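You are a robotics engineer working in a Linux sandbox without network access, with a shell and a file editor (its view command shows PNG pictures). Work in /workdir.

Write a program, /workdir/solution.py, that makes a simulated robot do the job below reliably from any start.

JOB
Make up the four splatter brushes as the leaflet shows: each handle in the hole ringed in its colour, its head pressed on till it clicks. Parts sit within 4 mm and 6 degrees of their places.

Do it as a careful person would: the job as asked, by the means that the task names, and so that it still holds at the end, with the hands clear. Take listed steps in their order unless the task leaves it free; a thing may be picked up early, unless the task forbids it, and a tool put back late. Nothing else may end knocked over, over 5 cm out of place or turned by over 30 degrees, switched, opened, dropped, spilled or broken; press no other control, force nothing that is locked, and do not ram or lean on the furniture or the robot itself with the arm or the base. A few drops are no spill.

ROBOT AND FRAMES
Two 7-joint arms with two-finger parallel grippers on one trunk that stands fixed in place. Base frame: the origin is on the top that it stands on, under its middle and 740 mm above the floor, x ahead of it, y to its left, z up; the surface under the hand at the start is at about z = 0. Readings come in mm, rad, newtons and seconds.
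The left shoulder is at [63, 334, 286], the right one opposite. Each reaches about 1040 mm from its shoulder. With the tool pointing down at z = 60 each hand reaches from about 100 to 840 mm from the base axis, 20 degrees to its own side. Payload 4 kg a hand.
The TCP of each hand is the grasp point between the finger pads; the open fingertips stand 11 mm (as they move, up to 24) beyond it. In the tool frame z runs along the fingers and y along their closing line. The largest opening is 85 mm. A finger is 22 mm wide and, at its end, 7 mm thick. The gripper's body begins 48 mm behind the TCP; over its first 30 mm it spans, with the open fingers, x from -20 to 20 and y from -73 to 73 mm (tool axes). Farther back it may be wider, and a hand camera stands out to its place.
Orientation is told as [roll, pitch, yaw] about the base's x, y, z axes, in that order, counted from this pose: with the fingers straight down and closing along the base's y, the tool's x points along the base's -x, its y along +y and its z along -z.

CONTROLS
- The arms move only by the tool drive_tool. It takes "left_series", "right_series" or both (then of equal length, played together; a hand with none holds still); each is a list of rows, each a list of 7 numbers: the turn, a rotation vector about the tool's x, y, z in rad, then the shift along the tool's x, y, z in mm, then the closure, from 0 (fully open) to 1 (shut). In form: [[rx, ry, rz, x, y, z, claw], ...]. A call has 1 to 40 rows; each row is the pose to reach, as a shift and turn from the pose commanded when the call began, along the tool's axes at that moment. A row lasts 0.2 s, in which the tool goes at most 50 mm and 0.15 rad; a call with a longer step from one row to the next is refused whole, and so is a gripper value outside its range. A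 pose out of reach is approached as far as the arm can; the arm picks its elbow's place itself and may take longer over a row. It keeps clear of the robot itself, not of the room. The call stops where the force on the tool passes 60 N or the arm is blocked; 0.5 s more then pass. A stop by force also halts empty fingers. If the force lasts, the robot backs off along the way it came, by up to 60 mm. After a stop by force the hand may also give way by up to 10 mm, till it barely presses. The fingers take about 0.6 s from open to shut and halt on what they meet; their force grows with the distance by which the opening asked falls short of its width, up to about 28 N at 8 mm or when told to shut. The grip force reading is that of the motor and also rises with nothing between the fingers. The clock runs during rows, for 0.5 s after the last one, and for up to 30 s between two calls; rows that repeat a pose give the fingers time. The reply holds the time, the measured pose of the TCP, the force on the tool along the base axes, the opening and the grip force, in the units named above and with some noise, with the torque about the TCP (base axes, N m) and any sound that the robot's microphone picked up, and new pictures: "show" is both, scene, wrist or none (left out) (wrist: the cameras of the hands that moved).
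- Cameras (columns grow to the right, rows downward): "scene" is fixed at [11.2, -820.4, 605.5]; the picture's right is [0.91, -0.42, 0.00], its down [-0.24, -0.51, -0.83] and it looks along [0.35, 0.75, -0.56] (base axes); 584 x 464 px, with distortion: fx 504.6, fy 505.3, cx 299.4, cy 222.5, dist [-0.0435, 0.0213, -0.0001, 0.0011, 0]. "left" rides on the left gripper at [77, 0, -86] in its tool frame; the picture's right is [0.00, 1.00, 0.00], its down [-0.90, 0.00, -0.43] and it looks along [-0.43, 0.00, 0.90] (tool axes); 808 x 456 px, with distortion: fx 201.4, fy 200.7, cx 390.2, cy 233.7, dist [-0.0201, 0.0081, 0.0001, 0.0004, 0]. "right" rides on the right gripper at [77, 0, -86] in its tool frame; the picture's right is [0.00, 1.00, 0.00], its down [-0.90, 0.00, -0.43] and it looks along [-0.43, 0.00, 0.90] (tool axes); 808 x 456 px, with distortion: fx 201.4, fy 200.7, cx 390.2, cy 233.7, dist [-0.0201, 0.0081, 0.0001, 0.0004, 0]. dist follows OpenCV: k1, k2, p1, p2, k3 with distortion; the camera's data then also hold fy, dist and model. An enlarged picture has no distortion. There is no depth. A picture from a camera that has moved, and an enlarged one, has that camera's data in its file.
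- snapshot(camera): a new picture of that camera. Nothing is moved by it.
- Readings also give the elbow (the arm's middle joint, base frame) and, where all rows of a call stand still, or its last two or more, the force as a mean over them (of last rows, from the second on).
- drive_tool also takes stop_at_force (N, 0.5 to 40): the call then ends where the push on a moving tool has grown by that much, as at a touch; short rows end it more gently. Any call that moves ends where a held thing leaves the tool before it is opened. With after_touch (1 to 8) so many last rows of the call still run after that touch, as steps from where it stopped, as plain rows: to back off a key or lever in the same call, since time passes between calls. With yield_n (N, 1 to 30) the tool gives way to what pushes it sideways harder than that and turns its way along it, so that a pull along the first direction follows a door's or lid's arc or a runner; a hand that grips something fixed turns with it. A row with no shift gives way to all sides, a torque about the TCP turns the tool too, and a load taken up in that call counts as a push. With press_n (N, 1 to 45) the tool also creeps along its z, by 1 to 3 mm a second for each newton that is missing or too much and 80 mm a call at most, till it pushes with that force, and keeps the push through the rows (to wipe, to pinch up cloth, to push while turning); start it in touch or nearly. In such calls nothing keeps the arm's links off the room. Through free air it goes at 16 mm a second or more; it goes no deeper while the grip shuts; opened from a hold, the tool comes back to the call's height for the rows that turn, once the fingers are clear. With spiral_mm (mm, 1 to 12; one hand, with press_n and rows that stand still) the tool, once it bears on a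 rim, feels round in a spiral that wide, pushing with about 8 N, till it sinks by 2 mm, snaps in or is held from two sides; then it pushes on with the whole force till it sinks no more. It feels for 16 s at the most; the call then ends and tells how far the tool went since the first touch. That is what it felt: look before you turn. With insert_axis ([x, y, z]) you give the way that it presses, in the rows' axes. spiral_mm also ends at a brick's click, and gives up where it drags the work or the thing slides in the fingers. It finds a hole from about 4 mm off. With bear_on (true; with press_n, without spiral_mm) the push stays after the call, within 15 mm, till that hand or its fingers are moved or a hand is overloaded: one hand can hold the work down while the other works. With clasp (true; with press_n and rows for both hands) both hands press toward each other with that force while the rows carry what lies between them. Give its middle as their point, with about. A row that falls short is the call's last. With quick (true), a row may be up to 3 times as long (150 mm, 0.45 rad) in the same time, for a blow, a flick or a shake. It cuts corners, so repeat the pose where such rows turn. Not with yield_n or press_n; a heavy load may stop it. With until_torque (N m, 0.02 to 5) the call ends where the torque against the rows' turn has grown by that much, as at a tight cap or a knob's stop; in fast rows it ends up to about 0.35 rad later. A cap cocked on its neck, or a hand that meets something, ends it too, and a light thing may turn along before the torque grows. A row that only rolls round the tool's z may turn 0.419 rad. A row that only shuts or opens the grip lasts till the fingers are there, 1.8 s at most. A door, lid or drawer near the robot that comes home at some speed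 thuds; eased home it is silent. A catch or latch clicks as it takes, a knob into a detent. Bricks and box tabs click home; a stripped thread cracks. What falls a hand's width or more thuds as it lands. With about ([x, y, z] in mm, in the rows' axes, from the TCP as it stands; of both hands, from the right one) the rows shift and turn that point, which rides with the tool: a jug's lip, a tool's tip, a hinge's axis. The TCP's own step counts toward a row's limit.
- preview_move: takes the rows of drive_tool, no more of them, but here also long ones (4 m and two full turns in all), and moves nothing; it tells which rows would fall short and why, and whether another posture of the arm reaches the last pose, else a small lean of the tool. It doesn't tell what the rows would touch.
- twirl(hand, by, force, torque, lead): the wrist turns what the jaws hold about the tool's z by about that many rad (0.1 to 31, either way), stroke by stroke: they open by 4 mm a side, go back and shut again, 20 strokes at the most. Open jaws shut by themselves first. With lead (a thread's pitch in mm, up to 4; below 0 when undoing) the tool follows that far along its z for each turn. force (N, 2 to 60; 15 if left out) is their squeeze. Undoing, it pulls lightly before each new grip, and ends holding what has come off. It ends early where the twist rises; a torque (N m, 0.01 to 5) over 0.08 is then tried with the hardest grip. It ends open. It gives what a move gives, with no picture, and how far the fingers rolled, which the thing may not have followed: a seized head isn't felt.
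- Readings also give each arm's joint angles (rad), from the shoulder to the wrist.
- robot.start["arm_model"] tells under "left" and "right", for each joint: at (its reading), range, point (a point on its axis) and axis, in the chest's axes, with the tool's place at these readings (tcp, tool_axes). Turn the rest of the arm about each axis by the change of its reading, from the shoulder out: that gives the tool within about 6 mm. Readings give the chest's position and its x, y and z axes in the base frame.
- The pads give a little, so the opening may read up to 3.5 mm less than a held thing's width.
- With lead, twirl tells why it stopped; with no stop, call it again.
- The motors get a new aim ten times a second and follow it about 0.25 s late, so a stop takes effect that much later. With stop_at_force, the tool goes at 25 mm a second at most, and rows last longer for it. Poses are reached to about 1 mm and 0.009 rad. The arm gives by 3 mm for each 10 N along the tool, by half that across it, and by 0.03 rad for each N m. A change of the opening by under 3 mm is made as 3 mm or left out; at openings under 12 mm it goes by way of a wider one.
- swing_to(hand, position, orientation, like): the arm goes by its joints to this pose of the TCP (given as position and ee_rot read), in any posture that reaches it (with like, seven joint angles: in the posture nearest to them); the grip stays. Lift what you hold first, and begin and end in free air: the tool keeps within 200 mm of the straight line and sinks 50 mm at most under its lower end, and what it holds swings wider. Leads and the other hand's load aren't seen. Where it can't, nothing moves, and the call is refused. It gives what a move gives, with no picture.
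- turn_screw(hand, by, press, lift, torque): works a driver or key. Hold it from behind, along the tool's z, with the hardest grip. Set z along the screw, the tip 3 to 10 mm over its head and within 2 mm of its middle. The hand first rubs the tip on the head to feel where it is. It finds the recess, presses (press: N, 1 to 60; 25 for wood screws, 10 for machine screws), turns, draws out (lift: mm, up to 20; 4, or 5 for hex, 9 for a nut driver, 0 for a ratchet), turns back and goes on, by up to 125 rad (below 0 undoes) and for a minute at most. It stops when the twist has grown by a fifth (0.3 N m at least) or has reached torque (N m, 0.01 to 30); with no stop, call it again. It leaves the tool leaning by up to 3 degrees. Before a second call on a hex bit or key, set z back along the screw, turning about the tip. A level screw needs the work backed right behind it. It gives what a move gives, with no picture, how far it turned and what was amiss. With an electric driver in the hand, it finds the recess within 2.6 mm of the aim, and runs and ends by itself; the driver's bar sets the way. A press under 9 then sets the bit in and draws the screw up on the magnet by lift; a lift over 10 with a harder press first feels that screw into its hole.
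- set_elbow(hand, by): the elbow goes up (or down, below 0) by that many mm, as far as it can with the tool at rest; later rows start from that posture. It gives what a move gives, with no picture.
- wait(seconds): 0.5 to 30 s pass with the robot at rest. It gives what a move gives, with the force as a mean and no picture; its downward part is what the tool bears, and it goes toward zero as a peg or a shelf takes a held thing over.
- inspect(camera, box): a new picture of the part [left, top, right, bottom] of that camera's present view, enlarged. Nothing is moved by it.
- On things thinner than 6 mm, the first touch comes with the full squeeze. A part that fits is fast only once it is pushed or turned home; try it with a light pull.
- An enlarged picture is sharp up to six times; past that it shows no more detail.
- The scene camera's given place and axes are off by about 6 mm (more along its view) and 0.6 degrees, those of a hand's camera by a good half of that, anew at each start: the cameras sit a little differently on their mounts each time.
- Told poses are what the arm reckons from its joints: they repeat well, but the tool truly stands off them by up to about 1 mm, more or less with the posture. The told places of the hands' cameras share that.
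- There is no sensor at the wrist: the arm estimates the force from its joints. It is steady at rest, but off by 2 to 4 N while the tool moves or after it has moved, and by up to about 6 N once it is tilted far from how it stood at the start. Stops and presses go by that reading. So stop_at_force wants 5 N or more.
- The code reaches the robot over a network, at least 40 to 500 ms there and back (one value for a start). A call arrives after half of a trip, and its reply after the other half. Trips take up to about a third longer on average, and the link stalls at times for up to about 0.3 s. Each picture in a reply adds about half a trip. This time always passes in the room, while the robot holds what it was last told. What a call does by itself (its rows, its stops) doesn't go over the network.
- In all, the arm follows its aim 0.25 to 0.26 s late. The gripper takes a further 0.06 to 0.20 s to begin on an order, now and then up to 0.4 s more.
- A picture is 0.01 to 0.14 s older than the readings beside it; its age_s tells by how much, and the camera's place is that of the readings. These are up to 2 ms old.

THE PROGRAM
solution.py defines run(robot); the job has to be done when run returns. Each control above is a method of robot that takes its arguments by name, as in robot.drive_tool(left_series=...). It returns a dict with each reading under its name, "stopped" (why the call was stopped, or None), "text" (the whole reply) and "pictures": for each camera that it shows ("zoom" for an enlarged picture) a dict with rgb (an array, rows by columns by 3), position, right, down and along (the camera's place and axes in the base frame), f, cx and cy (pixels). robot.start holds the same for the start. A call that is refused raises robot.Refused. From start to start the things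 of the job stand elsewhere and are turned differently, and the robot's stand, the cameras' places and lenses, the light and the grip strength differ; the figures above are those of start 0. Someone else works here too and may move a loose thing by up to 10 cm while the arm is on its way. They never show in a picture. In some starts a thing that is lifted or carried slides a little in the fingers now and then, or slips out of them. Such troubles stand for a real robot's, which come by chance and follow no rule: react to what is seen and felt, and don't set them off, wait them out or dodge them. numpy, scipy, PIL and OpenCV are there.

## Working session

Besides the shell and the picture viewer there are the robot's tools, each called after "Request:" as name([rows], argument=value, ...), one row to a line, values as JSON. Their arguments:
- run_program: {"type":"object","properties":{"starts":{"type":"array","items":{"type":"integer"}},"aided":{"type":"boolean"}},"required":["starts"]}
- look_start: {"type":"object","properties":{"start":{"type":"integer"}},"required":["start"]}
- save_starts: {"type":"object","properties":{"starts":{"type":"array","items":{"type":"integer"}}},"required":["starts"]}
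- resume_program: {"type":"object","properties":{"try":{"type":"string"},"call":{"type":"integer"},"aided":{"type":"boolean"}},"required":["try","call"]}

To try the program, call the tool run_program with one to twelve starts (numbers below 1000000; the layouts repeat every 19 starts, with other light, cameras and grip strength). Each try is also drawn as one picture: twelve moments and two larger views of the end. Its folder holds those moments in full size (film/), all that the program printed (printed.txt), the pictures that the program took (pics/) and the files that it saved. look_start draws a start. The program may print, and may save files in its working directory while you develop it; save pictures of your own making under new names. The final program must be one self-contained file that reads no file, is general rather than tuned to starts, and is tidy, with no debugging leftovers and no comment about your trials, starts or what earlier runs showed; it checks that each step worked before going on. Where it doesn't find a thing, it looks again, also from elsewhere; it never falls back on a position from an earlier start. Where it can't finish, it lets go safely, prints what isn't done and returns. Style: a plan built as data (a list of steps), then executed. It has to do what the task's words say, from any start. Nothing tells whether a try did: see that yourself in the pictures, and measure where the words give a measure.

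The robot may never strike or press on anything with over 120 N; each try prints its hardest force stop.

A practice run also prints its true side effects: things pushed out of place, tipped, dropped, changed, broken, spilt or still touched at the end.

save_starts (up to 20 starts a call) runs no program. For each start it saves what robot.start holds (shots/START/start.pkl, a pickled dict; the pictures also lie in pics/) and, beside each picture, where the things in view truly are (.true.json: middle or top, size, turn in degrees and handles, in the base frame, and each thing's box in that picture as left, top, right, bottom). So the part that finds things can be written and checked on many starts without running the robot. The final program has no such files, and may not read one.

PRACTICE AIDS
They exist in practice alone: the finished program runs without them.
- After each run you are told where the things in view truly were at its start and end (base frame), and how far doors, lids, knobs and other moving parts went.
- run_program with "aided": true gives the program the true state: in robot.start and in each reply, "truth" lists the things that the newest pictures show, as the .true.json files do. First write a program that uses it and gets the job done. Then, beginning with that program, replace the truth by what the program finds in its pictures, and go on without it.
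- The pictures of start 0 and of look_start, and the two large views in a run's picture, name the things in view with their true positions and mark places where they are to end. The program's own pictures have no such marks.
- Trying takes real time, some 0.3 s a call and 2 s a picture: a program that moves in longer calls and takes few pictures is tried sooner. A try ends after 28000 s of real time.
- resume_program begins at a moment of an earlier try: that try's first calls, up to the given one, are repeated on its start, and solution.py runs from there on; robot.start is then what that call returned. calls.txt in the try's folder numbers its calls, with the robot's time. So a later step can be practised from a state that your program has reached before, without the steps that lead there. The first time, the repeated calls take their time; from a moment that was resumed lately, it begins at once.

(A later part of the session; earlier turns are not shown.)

```bash
cd /workdir && cat dev/build.sh dev/simall.sh dev/sub.py dev/faults.py dev/trace.py
```

```text
#!/bin/bash
# usage: build.sh [extra files appended]
cd /workdir && cat src/*.py "$@" > solution.py && python -c "import ast;ast.parse(open('solution.py').read())" && wc -l solution.py
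cd /workdir/dev; export OMP_NUM_THREADS=1 OPENBLAS_NUM_THREADS=1
(timeout 560 python sim.py $1 0 1 2 3 4 5 6 7 8 9 > /tmp/s0.txt 2>&1 &  timeout 560 python sim.py $1 10 11 12 13 14 15 16 17 18 > /tmp/s1.txt 2>&1; wait); cat /tmp/s0.txt /tmp/s1.txt | sed 's#L45/0.4##g; s#R0/0.0##g' | cut -c1-330
def sub(f,a,b,c=1):
    f='/workdir/'+f; s=open(f).read(); assert a in s,(f,a); open(f,'w').write(s.replace(a,b,c))
def between(f,a,b,new):
    f='/workdir/'+f; s=open(f).read(); i=s.index(a); j=s.index(b,i) if b else len(s); open(f,'w').write(s[:i]+new+s[j:])

FAULT = {"n": 0}
_carry = carry
def carry(cell, arm, targets, **options):
    key = ("drop", arm.load)
    if arm.load in ("red", "black") and key not in FAULT:
        FAULT[key] = 1
        if arm.load == "red":
            arm.glide(arm.pose.shifted(np.array([0, -110.0, 0])))
        else:
            arm.glide(arm.pose.shifted(np.array([-10, -15.0, -30])))
        arm.grip(30); arm.grip(0)
        print("Trouble FAULT dropped", arm.load)
    return _carry(cell, arm, targets, **options)
_locate = locate
def locate(cell, arm, name, seat):
    pose = _locate(cell, arm, name, seat)
    if name in ("blue", "stencil") and ("stand", name) not in FAULT and (name == "blue" or is_upright(pose)):
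        FAULT["stand", name] = 1
        cell.place_stand(cell.places["stand"] @ level(-15, 55, 0, 0.25))
        print("Trouble FAULT stand belief moved")
    return pose
PLAN[:] = PLAN[:9]

import pickle, time, traceback
np.set_printoptions(precision=2, suppress=True, linewidth=200)
TRUE = {"brush stand": "stand", "handle board": "rack", "brush head board": "board", "brush leaflet": "leaflet"}
class Spy:
    def __init__(s, robot):
        s._r = robot; s.T = {}; s.start = robot.start; s.Refused = robot.Refused; s.n = 0; s.t = 0; s.pics = []; s.notes = []; s.see(robot.start)
    def see(s, r):
        for t in r.get("truth", []): s.T[TRUE.get(t["name"], t["name"].split()[0])] = t
    def __getattr__(s, name):
        f = getattr(s._r, name)
        def call(**k):
            try: r = f(**k)
            except s.Refused as e:
                h = k.get("hand"); print("REFUSED", name, e, {a: np.array(b) for a, b in k.items()}, "from", h and np.array(s.last[h + "_joint angles"]), h and s.last[h + "_position"]); raise
            s.n += 1; s.t = r.get("t", s.t); s.see(r)
            if "t" in r and "left_position" in r: s.last = r
            if name == "swing_to":
                h = k["hand"]; dq = np.abs(np.array(r[h + "_joint angles"]) - k["like"]).max()
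                if VERBOSE or dq > 0.3: print("   swing", s.n, h, np.array(k["position"]), np.array(k["like"]), "dq %.2f" % dq)
            if r.get("stopped") and "stop_at_force" not in k or r.get("stopped") and "as much as was asked" not in r["stopped"]: print("   STOPPED", s.n, name, r["stopped"])
            return r
        return call
def spy(robot):
    global SPY
    SPY = Spy(robot); return SPY
_zoom = Arm.zoom
def zoom(self, frame):
    v = _zoom(self, frame)
    SPY.pics.append(dict(n=SPY.n, hand=self.hand, png=cv2.imencode(".png", v.rgb.astype("u1")[:, :, ::-1])[1], f=v.f, cx=v.centre[0], cy=v.centre[1], w=self.width,
                         tool=(v.tool.p, v.tool.R), camera=(v.camera.p, v.camera.R), mat=self.mat, truth=dict(SPY.T)))
    return v
Arm.zoom = zoom
def note(tag, name, values, pose):
    SPY.notes.append(dict(tag=tag, name=name, values=values, pose=(pose.p, pose.R), pic=len(SPY.pics) - 1, n=SPY.n))
    if tag in QUIET: return
    t = SPY.T.get(name); s = ""
    c = pose.p if name in FIXTURES else pose.along(SHAPES[name].length / 2)
    if t is not None:
        s = "err %s" % np.round(c - t["centre"], 1)[:2 if name in FIXTURES else 3] + " true tilt %s yaw %s" % (t["tilt"], t["yaw"])
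    print("[%d p%d %.0fs] %s %s" % (SPY.n, len(SPY.pics) - 1, SPY.t, tag, name), np.round(np.array(values, float), 2), "at", np.round(c, 1),
          "tilt %.1f yaw %.1f" % (np.degrees(angle_between(pose.axis, UP)), np.degrees(yaw_of(pose))), s)
VERBOSE = False; QUIET = ("fixture", "sighted", "hover", "ring", "kind", "shine")
_slide = Arm.slide
def slide(self, goal, *a, **k):
    here = self.pose; r = _slide(self, goal, *a, **k)
    if VERBOSE or not r and np.linalg.norm(goal.p - self.pose.p) > 1.2: print("   slide", SPY.n, goal.p - here.p, "left", goal.p - self.pose.p, np.degrees(turn_between(self.pose.R, goal.R)), self.read("ft_force"))
    return r
Arm.slide = slide
_run = run
import sys, builtins
LOG = open("log.txt", "w"); BRIEF = []
def print(*a, **k):
    builtins.print(*a, file=LOG); LOG.flush()
    s = " ".join(map(str, a))
    if s.startswith(("Trouble", "Not done", "END", "Traceback", "REFUSED", "   STOPPED", "All four")): builtins.print("[%d] %s" % (SPY.n, s[-600:]))
def run(robot):
    try:
        _run(robot)
    except Exception:
        print(traceback.format_exc())
    pickle.dump(dict(pics=SPY.pics, notes=SPY.notes), open("data.pkl", "wb"))
    print("END", SPY.n, "calls", len(SPY.pics), "pics", SPY.t, "s; cpu %.0f" % time.process_time())
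```

```bash
cd /workdir && cat src/a_head.py src/b_shapes.py src/c_fit.py src/d_survey.py
```

```text
"""Make up the four splatter brushes.

Each handle goes butt first into the hole ringed in its colour; then the flat,
stencil, fan and round heads are pressed onto them in the leaflet's order.
Lengths are in mm, angles in rad, places in the base frame unless said otherwise.
"""
import contextlib
import copy
import itertools
import re
from collections import Counter
from dataclasses import dataclass, replace

import cv2
import numpy as np
from scipy import ndimage
from scipy.optimize import least_squares
from scipy.sparse.csgraph import dijkstra
from scipy.spatial.transform import Rotation

UP = np.array([0.0, 0.0, 1.0])
TOOL_DOWN = np.diag([-1.0, 1.0, -1.0])


class Trouble(Exception):
    """A step did not go as planned."""


class OutOfReach(Trouble):
    """The arm has no posture for what it was to do."""


# ---------------------------------------------------------------- geometry

def unit(v):
    v = np.asarray(v, float)
    return v / np.maximum(np.linalg.norm(v, axis=-1, keepdims=True), 1e-9)


def turn(vector):
    return Rotation.from_rotvec(vector).as_matrix()


def turn_between(a, b):
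    """Rotation vector, in the base frame, that takes the axes a to the axes b."""
    return Rotation.from_matrix(b @ np.swapaxes(a, -1, -2)).as_rotvec()


def axes_from(z, x):
    z = unit(z)
    x = unit(x - z * np.dot(x, z))
    return np.column_stack([x, np.cross(z, x), z])


def heading(angle):
    return np.array([np.cos(angle), np.sin(angle), 0.0])


def cross(a, b):
    return a[..., [1, 2, 0]] * b[..., [2, 0, 1]] - a[..., [2, 0, 1]] * b[..., [1, 2, 0]]


def angle_between(a, b):
    return float(np.arccos(np.clip(np.dot(unit(a), unit(b)), -1, 1)))


@dataclass(frozen=True)
class Pose:
    p: np.ndarray
    R: np.ndarray

    def __matmul__(self, other):
        return Pose(self.p + self.R @ other.p, self.R @ other.R)

    def inverse(self):
        return Pose(-self.R.T @ self.p, self.R.T)

    def out(self, points):
        return np.asarray(points, float) @ self.R.T + self.p

    def into(self, points):
        return (np.asarray(points, float) - self.p) @ self.R

    def shifted(self, by):
        return Pose(self.p + by, self.R)

    def along(self, length):
        return self.p + length * self.axis

    @property
    def axis(self):
        return self.R[:, 2]


def level(x, y, z, yaw):
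    return Pose(np.array([x, y, z], float), turn(yaw * UP))


def is_upright(pose):
    return pose.axis[2] > 0.9


def yaw_of(pose):
    return float(np.arctan2(pose.R[1, 0], pose.R[0, 0]))


@dataclass(frozen=True)
class Block:
    """An obstacle: a box about a pose, padded all round."""
    pose: Pose
    half: tuple
    padding: float = 0.0

    def at(self, frame):
        return replace(self, pose=frame @ self.pose)

    def distance(self, points):
        beyond = np.abs(self.pose.into(points)) - self.half
        outside = np.sqrt((np.maximum(beyond, 0) ** 2).sum(-1))
        return outside + np.minimum(beyond.max(-1), 0) - self.padding

    def hides(self, eye, points):
        eye, half = self.pose.into(eye), np.add(self.half, self.padding)
        shares = (np.array([[-half], [half]]) - eye) / (self.pose.into(points) - eye + 1e-9)
        enter, leave = shares.min(0).max(-1), shares.max(0).min(-1)
        return (enter < np.minimum(leave, 1)) & (leave > 0)


def box(middle, half, padding=0.0):
    return Block(level(*middle, 0), half, padding)


def rod(a, b, radius):
    a, b = np.asarray(a, float), np.asarray(b, float)
    return Block(Pose((a + b) / 2, axes_from(b - a, np.array([0.53, 0.67, 0.51]))),
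                 (0, 0, np.linalg.norm(b - a) / 2), radius)


def clearance(blocks, centres, radii=0.0):
    """Least distance between the blocks and each row of balls."""
    return np.min([(block.distance(centres) - radii).min(-1) for block in blocks], axis=0)


# ---------------------------------------------------------------- the things

def ellipse(x, y, z, a, b, spacing):
    t = np.linspace(0, 2 * np.pi, int(np.pi * (a + b) / spacing) + 1, endpoint=False)
    return (np.column_stack([x + a * np.cos(t), y + b * np.sin(t), np.full_like(t, z)]),
            np.column_stack([-a * np.sin(t), b * np.cos(t), np.zeros_like(t)]))


def joined(lines):
    points, tangents = zip(*lines)
    return np.vstack(points), unit(np.vstack(tangents))


@dataclass(frozen=True)
class Part:
    """A head or handle: elliptic sections (z, half width in x, in y) from the socket or butt up.

    creases: the sections that show as edges; barrel: the z up to which it is round and thick.
    """
    sections: tuple
    creases: tuple
    barrel: float
    hair_from: float = np.inf
    bladed: bool = False

    @property
    def length(self):
        return self.sections[-1][0]

    def radii(self, z):
        s = np.array(self.sections)
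        return [np.interp(z, s[:, 0], s[:, k], left=1e-3, right=1e-3) for k in (1, 2)]

    def balls(self, pose):
        z = np.linspace(8, self.length - 8, int(self.length / 12))
        return np.column_stack([pose.along(z[:, None]), np.maximum(self.radii(z)[0], 9.5)])

    def blocks(self, pose):
        body = box((0, 0, self.length / 2), (0, 0, self.length / 2 - 5), self.sections[1][1])
        blades = [box((0, 0, z), (a - b, 0, 3), b) for z, a, b in self.sections if a > 12]
        return [solid.at(pose) for solid in (body, *blades)]

    def outline(self, eye, spacing):
        """Points and directions of the edges that the part shows to an eye in its own frame."""
        lines = [ellipse(0, 0, z, a, b, spacing) for z, a, b in self.creases]
        angles = np.linspace(0, 2 * np.pi, 73)
        cos, sin = np.cos(angles), np.sin(angles)
        for (z0, a0, b0), (z1, a1, b1) in zip(self.sections, self.sections[1:]):
            if z1 - z0 < 1.5:
                continue
            da, db = (a1 - a0) / (z1 - z0), (b1 - b0) / (z1 - z0)
            z = np.arange(z0 + 0.7, z1 - 0.5, spacing)[:, None]
            a, b = a0 + da * (z - z0), b0 + db * (z - z0)
            facing = (b * cos * (eye[0] - a * cos) + a * sin * (eye[1] - b * sin)
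                      - (da * b * cos ** 2 + db * a * sin ** 2) * (eye[2] - z))
            i, j = np.nonzero(facing[:, :-1] * facing[:, 1:] < 0)
            t = angles[j] + angles[1] * facing[i, j] / (facing[i, j] - facing[i, j + 1])
            lines.append((np.column_stack([a[i, 0] * np.cos(t), b[i, 0] * np.sin(t), z[i, 0]]),
                          np.column_stack([da * np.cos(t), db * np.sin(t), np.ones_like(t)])))
        points, tangents = joined(lines)
        ray = points[:, None] + unit(eye - points)[:, None] * np.array([0.5, 1, 2, 3.5, 6, 10, 15, 22])[:, None]
        a, b = self.radii(ray[..., 2])
        seen = ((ray[..., 0] / a) ** 2 + (ray[..., 1] / b) ** 2 > 0.985).all(1)
        return points[seen], tangents[seen]


@dataclass(frozen=True)
class Fixture:
    """A thing that stands level: its solids, and the circles (x, y, z, r) and slab that show as edges."""
    solids: tuple
    circles: tuple = ()
    slab: tuple = ()
    hair_from = np.inf

    def blocks(self, pose):
        return [solid.at(pose) for solid in self.solids]

    def outline(self, eye, spacing):
        lines = [ellipse(x, y, z, r, r, spacing) for x, y, z, r in self.circles]
        for out, along in itertools.permutations(np.eye(3)[:2], 2) if self.slab else ():
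            run = np.arange(2 - along @ self.slab, along @ self.slab - 1, 2 * spacing)[:, None] * along
            for side in (-1, 1):
                heights = (0, self.slab[2]) if side * out @ eye > out @ self.slab + 0.15 * eye[2] else self.slab[2:]
                lines += [(run + side * out * self.slab + z * UP, 0 * run + along) for z in heights]
        return joined(lines)


FERRULE = ((0, 9.3, 9.3), (3.1, 9.3, 9.3), (4.1, 8.35, 8.35), (20.1, 8.35, 8.35))


def head_part(mouth, hair, bladed=False):
    tapered = mouth[2] < 7
    rims = ((0, 4.8, 4.8),) + (FERRULE if tapered else FERRULE[:-1])
    return Part(FERRULE + (mouth,) + hair, rims + (mouth, hair[-1]), FERRULE[-1][0] if tapered else mouth[0], mouth[0], bladed)


HEADS = {
    "flat": head_part((32.1, 9.5, 3.2), ((45, 10.5, 2.9), (55.5, 10, 0.8)), True),
    "stencil": head_part((32.1, 8.35, 8.35), ((51.5, 9.5, 9.5),)),
    "fan": head_part((32.1, 4.9, 3.0), ((50, 18.5, 1.8), (53.6, 10, 1.5), (55.2, 2, 1.2)), True),
    "round": head_part((32.1, 4.8, 4.8), ((42.5, 4.9, 4.9), (51.5, 3.3, 3.3), (59, 0.6, 0.6))),
}
BRUSHES = {"flat": "red", "stencil": "blue", "fan": "black", "round": "yellow"}
SHOULDER = 95.0
HANDLE = Part(((0, 5.9, 5.9), (1.2, 6.7, 6.7), (SHOULDER, 6.7, 6.7), (SHOULDER + 0.01, 3.15, 3.15), (105.9, 3.15, 3.15),
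               (106.7, 2.5, 2.5)),
              ((0, 5.9, 5.9), (SHOULDER, 6.7, 6.7), (106.7, 2.5, 2.5)) * 3,  # the ends count thrice against the long sides
              SHOULDER)

RINGS = {"red": -90.0, "blue": -30.0, "black": 30.0, "yellow": 90.0}
RING_TOP, RING_RADIUS, HOLE_FLOOR = 52.0, 17.5, 20.5
PEGS = tuple(itertools.product((-35, 35), (-41, 41)))
FIXTURES = {
    "stand": Fixture((box((0, 0, 5), (120, 42, 5)), box((0, 0, 26), (117, 31, 26))),
                     circles=tuple((x, 0, RING_TOP, RING_RADIUS) for x in RINGS.values())),
    "rack": Fixture((box((0, 0, 4), (80, 110, 4)), *(box((x, 0, 17), (9, 96, 9)) for x in (-32.5, 32.5))),
                    slab=(80, 110, 8)),
    "board": Fixture((box((0, 0, 4), (75, 85, 4)), *(box((x, y, 10), (0.6, 0.6, 4.4), 2.7) for x, y in PEGS)),
                     circles=tuple((x, y, 17, 3.2) for x, y in PEGS), slab=(75, 85, 8)),
    "leaflet": Fixture((Block(Pose(np.array([85, 0, 123]), turn([0, 0.47, 0])), (20, 212, 150)),
                        box((145, 0, 100), (50, 212, 100)))),
}
WALL = box((435, 0, 500), (200, 900, 500))
SHAPES = {**FIXTURES, **HEADS, **dict.fromkeys(RINGS, HANDLE)}


# ---------------------------------------------------------------- pictures and outline fitting

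class View:
    """An undistorted picture with the pose of its camera (x right, y down, z along)."""

    def __init__(self, picture, camera, tool, screens):
        self.rgb = np.asarray(picture["rgb"], np.float32)
        self.f, self.centre = picture["f"], np.array([picture["cx"], picture["cy"]])
        self.camera, self.tool, self.screens = camera, tool, screens
        self._layers = None

    def project(self, points):
        c = self.camera.into(points)
        return self.f * c[..., :2] / np.maximum(c[..., 2:], 1.0) + self.centre

    def holds(self, pixels, margin=2):
        size = np.array(self.rgb.shape[1::-1])
        return ((pixels > margin) & (pixels < size - 1 - margin)).all(-1)

    def shows(self, points):
        hidden = [screen.hides(self.camera.p, points) for screen in self.screens]
        return self.holds(self.project(points), 5) & ~np.any(hidden, axis=0)

    def behind(self, blocks):
        """This view, minding that these blocks are in the way as well."""
        view = copy.copy(self)
        view.screens = self.screens + blocks
        return view

    def sample(self, image, pixels):
        return cv2.remap(image, pixels.astype(np.float32), None, cv2.INTER_LINEAR, borderMode=cv2.BORDER_REPLICATE)

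    @property
    def layers(self):
        """Log brightness, two colour ratios and the amount of fine texture."""
        if self._layers is None:
            r, g, b = np.moveaxis(np.log(self.rgb + 20), -1, 0)
            light = (r + g + b) / 3
            fine = cv2.GaussianBlur(light, (0, 0), 0.7) - cv2.GaussianBlur(light, (0, 0), 1.8)
            grain = np.log(cv2.GaussianBlur(np.abs(fine), (0, 0), 1.5) + 0.008)
            self._layers = np.dstack([light, 2.5 * (r - g), 1.5 * (b - g), 0.25 * grain])
        return self._layers


def edge_peaks(view, pixels, normals, reach, blur, smear, channels, keep=6):
    """Offsets (px) and clearness (0..1) of the best edges across each outline point."""
    steps = np.arange(-reach, reach + 1.0)
    tangents = normals[:, ::-1] * [1, -1]
    line = pixels[:, None] + normals[:, None] * steps[:, None]
    strip = np.mean([view.sample(view.layers, line + k * tangents[:, None])
                     for k in np.linspace(-smear, smear, 5)], axis=0)[..., :channels]
    slope = blur * np.linalg.norm(ndimage.gaussian_filter1d(strip, blur, axis=1, order=1, mode="nearest"), axis=2)
    clutter = ndimage.median_filter(slope, (1, int(6 * blur) * 2 + 1), mode="reflect")
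    clear = slope ** 2 / (slope ** 2 + (0.012 + 2 * clutter) ** 2)
    before, middle, after = slope[:, :-2], slope[:, 1:-1], slope[:, 2:]
    clear = clear[:, 1:-1] * ((middle > before) & (middle >= after))
    offset = steps[1:-1] + 0.5 * (after - before) / np.maximum(2 * middle - before - after, 1e-9)
    best = np.argsort(-clear, axis=1)[:, :keep]
    return np.clip(np.take_along_axis(offset, best, 1), -reach, reach), np.take_along_axis(clear, best, 1)


def edge_evidence(shape, pose, pivot, views, reach, spacing):
    """For each outline point: how it moves with the pose, and the edges near it (all in mm)."""
    rows = []
    for view in views:
        local, tangents = shape.outline(pose.into(view.camera.p), spacing)
        points = pose.out(local)
        pixels = view.project(points)
        way = view.project(points + 0.1 * tangents @ pose.R.T) - pixels
        scale = view.f / max(view.camera.into(pivot)[2], 20.0)
        good = view.shows(points) & (np.linalg.norm(way, axis=1) > 0.03 * scale)
        hair = local[:, 2] > shape.hair_from + 0.1
        for pick, blur, channels, weight in ((good & ~hair, 1.2, 3, 1.0), (good & hair, max(0.45 * scale, 1.3), 4, 0.7)):
            if not pick.any():
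                continue
            normals = unit(way[pick])[:, ::-1] * [1, -1]
            push = np.column_stack([((view.project(points[pick] + 0.1 * e) - pixels[pick]) * normals).sum(1)
                                    for e in np.eye(3)]) / (0.1 * scale)
            offset, clear = edge_peaks(view, pixels[pick], normals, int(reach * scale + 3 * blur) + 3,
                                       blur, 0.6 * scale, channels)
            rows.append((np.hstack([push, np.cross(points[pick] - pivot, push)]), offset / scale, clear,
                         np.full(pick.sum(), weight), np.full(pick.sum(), 0.5 * blur / scale)))
    return [np.concatenate(column) for column in zip(*rows)] if rows else None


def best_step(evidence, basis, offset, reach, rng):
    """Random search, in units of the prior's spread, for the step that lays the outline on most edges."""
    motion, edges, clear, weight, width = evidence
    motion = (motion @ basis).astype(np.float32)
    grid = np.arange(-reach, reach, 0.08)
    count = np.arange(len(motion))
    mean = np.zeros(basis.shape[1])
    cover = np.linalg.inv(motion.T @ motion / len(motion) / (0.45 * reach) ** 2 + np.eye(len(mean)))
    for blur in np.geomspace(0.2 * reach, 0.05 * reach, 6):
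        spread = np.hypot(width, blur)[:, None, None]
        table = (clear[..., None] * np.exp(-0.5 * ((grid - edges[..., None]) / spread) ** 2)).max(1)
        table[:, [0, -1]] = np.minimum(table[:, [0, -1]], table.mean())
        steps = np.vstack([mean, rng.multivariate_normal(mean, cover, 300)])
        cell = np.clip((steps.astype(np.float32) @ motion.T + reach) / 0.08 + 0.5, 0, len(grid) - 1).astype(int)
        gain = table[count, cell] @ weight / weight.sum() - 0.003 * ((steps + offset) ** 2).sum(1)
        elite = steps[np.argsort(-gain)[:20]]
        mean, cover = elite.mean(0), 0.75 * np.cov(elite.T).reshape(cover.shape) + 0.15 * cover
    return mean


def polish_step(evidence, basis, offset):
    """Weighted least squares on the nearest edges; returns the step and the share of the outline found."""
    motion, edges, clear, weight, width = evidence
    motion = motion @ basis
    step = np.zeros(basis.shape[1])
    for blur in (0.25, 0.2, 0.15, 0.12, 0.1, 0.1):
        spread = np.hypot(width, blur)
        near = clear * np.exp(-0.5 * ((edges - (motion @ step)[:, None]) / spread[:, None]) ** 2)
        target = np.take_along_axis(edges, near.argmax(1)[:, None], 1)[:, 0]
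        trust = 0.1 * weight * near.max(1) / spread ** 2
        step = np.linalg.solve(motion.T @ (motion * trust[:, None]) + np.eye(len(step)),
                               motion.T @ (trust * target) - offset)
    return step, float(near.max(1) @ weight / weight.sum())


def fit_outline(shape, pose, views, basis, pivot, reaches=(4.0, 2.0), spacing=1.2):
    """Move a pose within basis (columns: likely shifts and turns about pivot) till its outline fits."""
    rng = np.random.default_rng(0)
    anchor = pose.into(pivot)
    offset, score = np.zeros(basis.shape[1]), 0.0
    for reach in (*reaches, 0, 0):
        pivot = pose.out(anchor)
        evidence = edge_evidence(shape, pose, pivot, views, reach or 0.8, spacing * (1.6 if reach else 1))
        if evidence is None or len(evidence[0]) < 12:
            return pose, 0.0
        if reach:
            step = best_step(evidence, basis, offset, reach, rng)
        else:
            step, score = polish_step(evidence, basis, offset)
        offset = offset + step
        move = basis @ step
        spin = turn(move[3:])
        pose = Pose(pivot + move[:3] + spin @ (pose.p - pivot), spin @ pose.R)
    return pose, score


def best_of(fits):
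    return max(fits, key=lambda fit: fit[1])


def freedoms(shifts=(), turns=()):
    zero = np.zeros(3)
    return np.column_stack([np.r_[s, zero] for s in shifts] + [np.r_[zero, t] for t in turns])


def fit_level(shape, pose, views, spread, reaches, rise=0.3, spacing=1.5):
    """Fit a thing that stands level: it may shift, turn about the vertical and be a little higher or lower."""
    basis = freedoms(np.diag([spread, spread, rise]), [spread / 100 * UP])
    return fit_outline(shape, pose, views, basis, pose.p, reaches, spacing)


def ring_sightings(view, stand):
    """Where one view has the middle of each ring that it shows well, in the camera's frame."""
    stand, _ = best_of(fit_level(FIXTURES["stand"], stand.shifted(shift), [view], 5.0, (10, 5), rise=3.0)
                       for shift in itertools.product(*2 * [(-16, -8, 0, 8, 16)], [0]))
    for x in RINGS.values():
        ring, middle = Fixture((), ((x, 0, RING_TOP, RING_RADIUS),)), np.array([x, 0, RING_TOP])
        if view.shows(stand.out(ring.outline(None, 3.0)[0])).mean() > 0.9:
            pose, score = fit_outline(ring, stand, [view], freedoms(2 * np.eye(3)[:2]), stand.out(middle), (2.5,))
            if score > 0.35:
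                yield view.tool, middle, view.camera.into(pose.out(middle))


def true_mount(views, mount, stand):
    """How the camera truly sits on the hand, from views of the stand's rings."""
    sightings = [sighting for view in views for sighting in ring_sightings(view, stand)]

    def unpack(v):
        return mount @ Pose(3 * v[:3], turn(0.006 * v[3:6])), stand @ level(*(v[6:] * [30, 30, 0.3, 0.3]))

    def misses(v):
        camera, place = unpack(v)
        rays = [((tool @ camera).into(place.out(middle)), seen) for tool, middle, seen in sightings]
        return np.r_[np.ravel([(ray - seen * ray[2] / seen[2])[:2] for ray, seen in rays]) / 0.3, v]

    if len(sightings) < 2 * len(views):
        raise Trouble("the stand's rings are not in view")
    best = least_squares(misses, np.zeros(10), loss="soft_l1", f_scale=3.0)
    if np.percentile(np.abs(best.fun[:-10]), 85) > 4:
        raise Trouble("the views of the stand do not agree")
    return unpack(best.x)


# ---------------------------------------------------------------- finding things by their colours

def ramp(value, low, high):
    return np.clip((value - low) / (high - low), 0, 1)


def tints(rgb):
    """Log brightness, and red and blue against green."""
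    r, g, b = np.moveaxis(np.log(rgb + 8), -1, 0)
    return np.stack([(r + g + b) / 3, r - g, b - g], -1)


def colours(tint):
    """How much each pixel looks like each material, from its tint against the green mat's."""
    light, warm, cool = np.moveaxis(tint, -1, 0)
    red, blue = ramp(warm, 0.5, 0.8), ramp(cool - warm, 0.3, 0.6)
    yellow = ramp(-cool, 0.45, 0.65) * (1 - red)
    plain = (1 - red) * (1 - blue) * (1 - yellow)
    mat = 1 - ramp(np.hypot(warm, cool), 0.05, 0.1)
    return {"red": red, "blue": blue, "yellow": yellow, "mat": mat, "thing": 1 - mat,
            "black": plain * (1 - mat) * ramp(-light, 0.3, 0.55) * ramp(cool, -0.2, -0.08),
            "wood": plain * ramp(warm - cool, 0.3, 0.45),
            "metal": plain * ramp(0.65 * warm + 0.76 * cool, 0.035, 0.08) * ramp(light, -0.45, -0.15)}


def patch(colour, height, x, half, rim, weight=1.0):
    """Stamp rows (colour, height, x, half size, weight) for a rectangle that stands out from its rim."""
    outer = np.add(half, rim)
    share = np.prod(half) / (np.prod(outer) - np.prod(half))
    return [(colour, height, x, half, weight * (1 + share)), (colour, height, x, outer, -weight * (1 + share))]


def slab_stamp(half):
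    """A wooden rectangle: the band inside its edge against the band outside."""
    return patch("wood", 8, 0, half, 10) + patch("wood", 8, 0, np.subtract(half, 12), 12, -0.7)


def handle_stamp(colour, height):
    return patch(colour, height, 0, (47, 6), 12) + patch("metal", height, 53, (6, 3.5), 7, 0.25)


STAMPS = {
    "leaflet": [("metal", 5, 12, (12, 210), 1.0), ("thing", 5, -12, (12, 235), -1.0)],
    "stand": [row for colour, x in RINGS.items() for row in patch(colour, RING_TOP, x, (15, 15), 9, 0.25)],
    "rack": slab_stamp((80, 110)),
    "board": slab_stamp((75, 85)),
}


class Chart:
    """The colours in some views, laid flat on a grid over the table."""

    def __init__(self, views, xs, ys, mat=None):
        self.views, self.pitch = views, xs[1] - xs[0]
        self.grid = np.stack(np.meshgrid(xs, ys, [0.0], indexing="ij"), -1)[:, :, 0]
        self.tints = [tints(cv2.GaussianBlur(view.rgb, (0, 0), 0.7)) for view in views]
        self.mat = self.mat_tint() if mat is None else mat
        self.colours = [colours((tint - self.mat).astype(np.float32)) for tint in self.tints]
        self.shown = [np.ones(view.rgb.shape[:2], np.float32) for view in views]

    def mat_tint(self):
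        samples = []
        for view, tint in zip(self.views, self.tints):
            pixels = view.project(self.grid)
            near = np.linalg.norm(self.grid - view.camera.p * [1, 1, 0], axis=-1) < 250
            samples.append(view.sample(tint, pixels)[view.holds(pixels) & near])
        samples = np.vstack(samples)
        return np.median(samples[samples[:, 1] < np.median(samples[:, 1])], axis=0)

    def hide(self, blocks):
        """Leave out the pixels that show these blocks, the fingers or their load."""
        signs = np.array(list(itertools.product((-1, 1), repeat=3)))
        for view, shown in zip(self.views, self.shown):
            for block in view.screens + blocks:
                corners = view.project(block.pose.out(signs * np.add(block.half, block.padding + 3)))
                cv2.fillConvexPoly(shown, cv2.convexHull(np.clip(corners, -2e4, 2e4).astype(np.int32)), 0)

    def layer(self, colour, height):
        points, total, weights = self.grid + height * UP, 0.0, 1e-6
        for view, found, shown in zip(self.views, self.colours, self.shown):
            pixels = view.project(points)
            steep = unit(view.camera.p - points)[..., 2] ** 8
            weight = view.holds(pixels) * view.sample(shown, pixels) * steep
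            total, weights = total + weight * view.sample(found[colour], pixels), weights + weight
        return (total / weights).astype(np.float32)

    def bare_mat(self):
        """The places on the mat, and how far round each it is bare."""
        mat = cv2.GaussianBlur(self.layer("mat", 0), (0, 0), 1) > 0.4
        room = self.pitch * ndimage.distance_transform_edt(np.pad(mat, 1))[1:-1, 1:-1]
        places, room = self.grid[::6, ::6].reshape(-1, 3), room[::6, ::6].ravel()
        if room.max() < 50:
            raise Trouble("the mat is not in view")
        return places[room > 12], room[room > 12]

    def match(self, stamp, yaws):
        """The best pose of a stamp on the chart and how well it fits."""
        layers = {row[:2]: self.layer(*row[:2]) for row in stamp}
        reach = int(max(np.hypot(abs(row[2]) + row[3][0], row[3][1]) for row in stamp) / self.pitch) + 1
        x, y = np.mgrid[-reach:reach + 1, -reach:reach + 1] * self.pitch
        best = (-np.inf, None)
        for yaw in yaws:
            u, v = x * np.cos(yaw) + y * np.sin(yaw), y * np.cos(yaw) - x * np.sin(yaw)
            kernels = dict.fromkeys(layers, 0.0)
            for colour, height, middle, half, weight in stamp:
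                inside = ramp(np.minimum(half[0] - np.abs(u - middle), half[1] - np.abs(v)) / self.pitch, -0.5, 0.5)
                kernels[colour, height] += weight * inside / inside.sum()
            fit = sum(cv2.filter2D(layers[key], -1, kernels[key], borderType=cv2.BORDER_CONSTANT) for key in layers)
            cell = np.unravel_index(fit.argmax(), fit.shape)
            best = max(best, (float(fit[cell]), level(*self.grid[cell], yaw)), key=lambda found: found[0])
        return best[::-1]

    def find(self, stamp, low, high):
        pose, _ = self.match(stamp, np.arange(low, high, 0.13))
        return self.match(stamp, yaw_of(pose) + np.linspace(-0.075, 0.075, 7))

    def spottiness(self, colour, height):
        """Where there is a spot of this colour and of a ferrule's size."""
        layer, size = self.layer(colour, height), 1 / self.pitch
        return cv2.GaussianBlur(layer, (0, 0), 6 * size) - 1.6 * cv2.GaussianBlur(layer, (0, 0), 25 * size)

    def spots(self, colour, least, height=13.0):
        """The places of the spots of a colour, the clearest first."""
        clear = self.spottiness(colour, height)
        peaks = (clear == ndimage.maximum_filter(clear, int(22 / self.pitch) | 1)) & (clear > least)
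        return list(self.grid[peaks][np.argsort(-clear[peaks])] + height * UP)


def lying(part, point, anchor, yaw, dip=0.0, roll=0.0):
    axis = np.cos(dip) * heading(yaw) - np.sin(dip) * UP
    return Pose(point - anchor * axis, axes_from(axis, heading(yaw + np.pi / 2)) @ turn(roll * UP))


def fit_part(part, pose, views, spread, swing, reaches, spacing=1.2):
    """Fit a head or handle that is free to shift and turn in every way."""
    turns = [swing * pose.R[:, 0], swing * pose.R[:, 1]] + [1.5 * swing * pose.axis] * part.bladed
    return fit_outline(part, pose, views, freedoms(spread * np.eye(3), turns), pose.along(0.45 * part.length), reaches, spacing)


def shaken_fit(part, pose, views):
    """A close fit, started afresh from poses round about so that it does not rest on a wrong edge."""
    best = fit_part(part, pose, views, 2.0, 0.08, (3,))
    rolls = [level(0, 0, 0, roll) for roll in np.arange(1, 8) * np.pi / 8] * part.bladed
    tips = [Pose(25 * (UP - turn(way) @ UP), turn(way)) for way in 0.09 * np.vstack([np.eye(3)[:2], -np.eye(3)[:2]])]
    for shakes in (rolls, [level(0, 0, 2.5, 0), level(0, 0, -2.5, 0)] + tips, [level(0, 0, 0, 0)]):
        best = best_of([best] + [fit_part(part, best[0] @ shake, views, 1.0, 0.07, (2,)) for shake in shakes])
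    return best


def best_fit(part, guesses, views):
    fits = sorted((fit_part(part, guess, views, 4.0, 0.17, (7, 3), 2.5) for guess in guesses), key=lambda fit: -fit[1])
    pose, _ = best_of(fit_part(part, pose, views, 2.0, 0.08, (3,)) for pose, _ in fits[:3])
    return shaken_fit(part, pose, views)


def tint_along(pose, views, low, high):
    points = pose.along(np.linspace(low, high, 12)[:, None])
    return np.median([tints(view.sample(cv2.blur(view.rgb, (9, 9)), view.project(points)[None]))[0] for view in views], axis=(0, 1))
```

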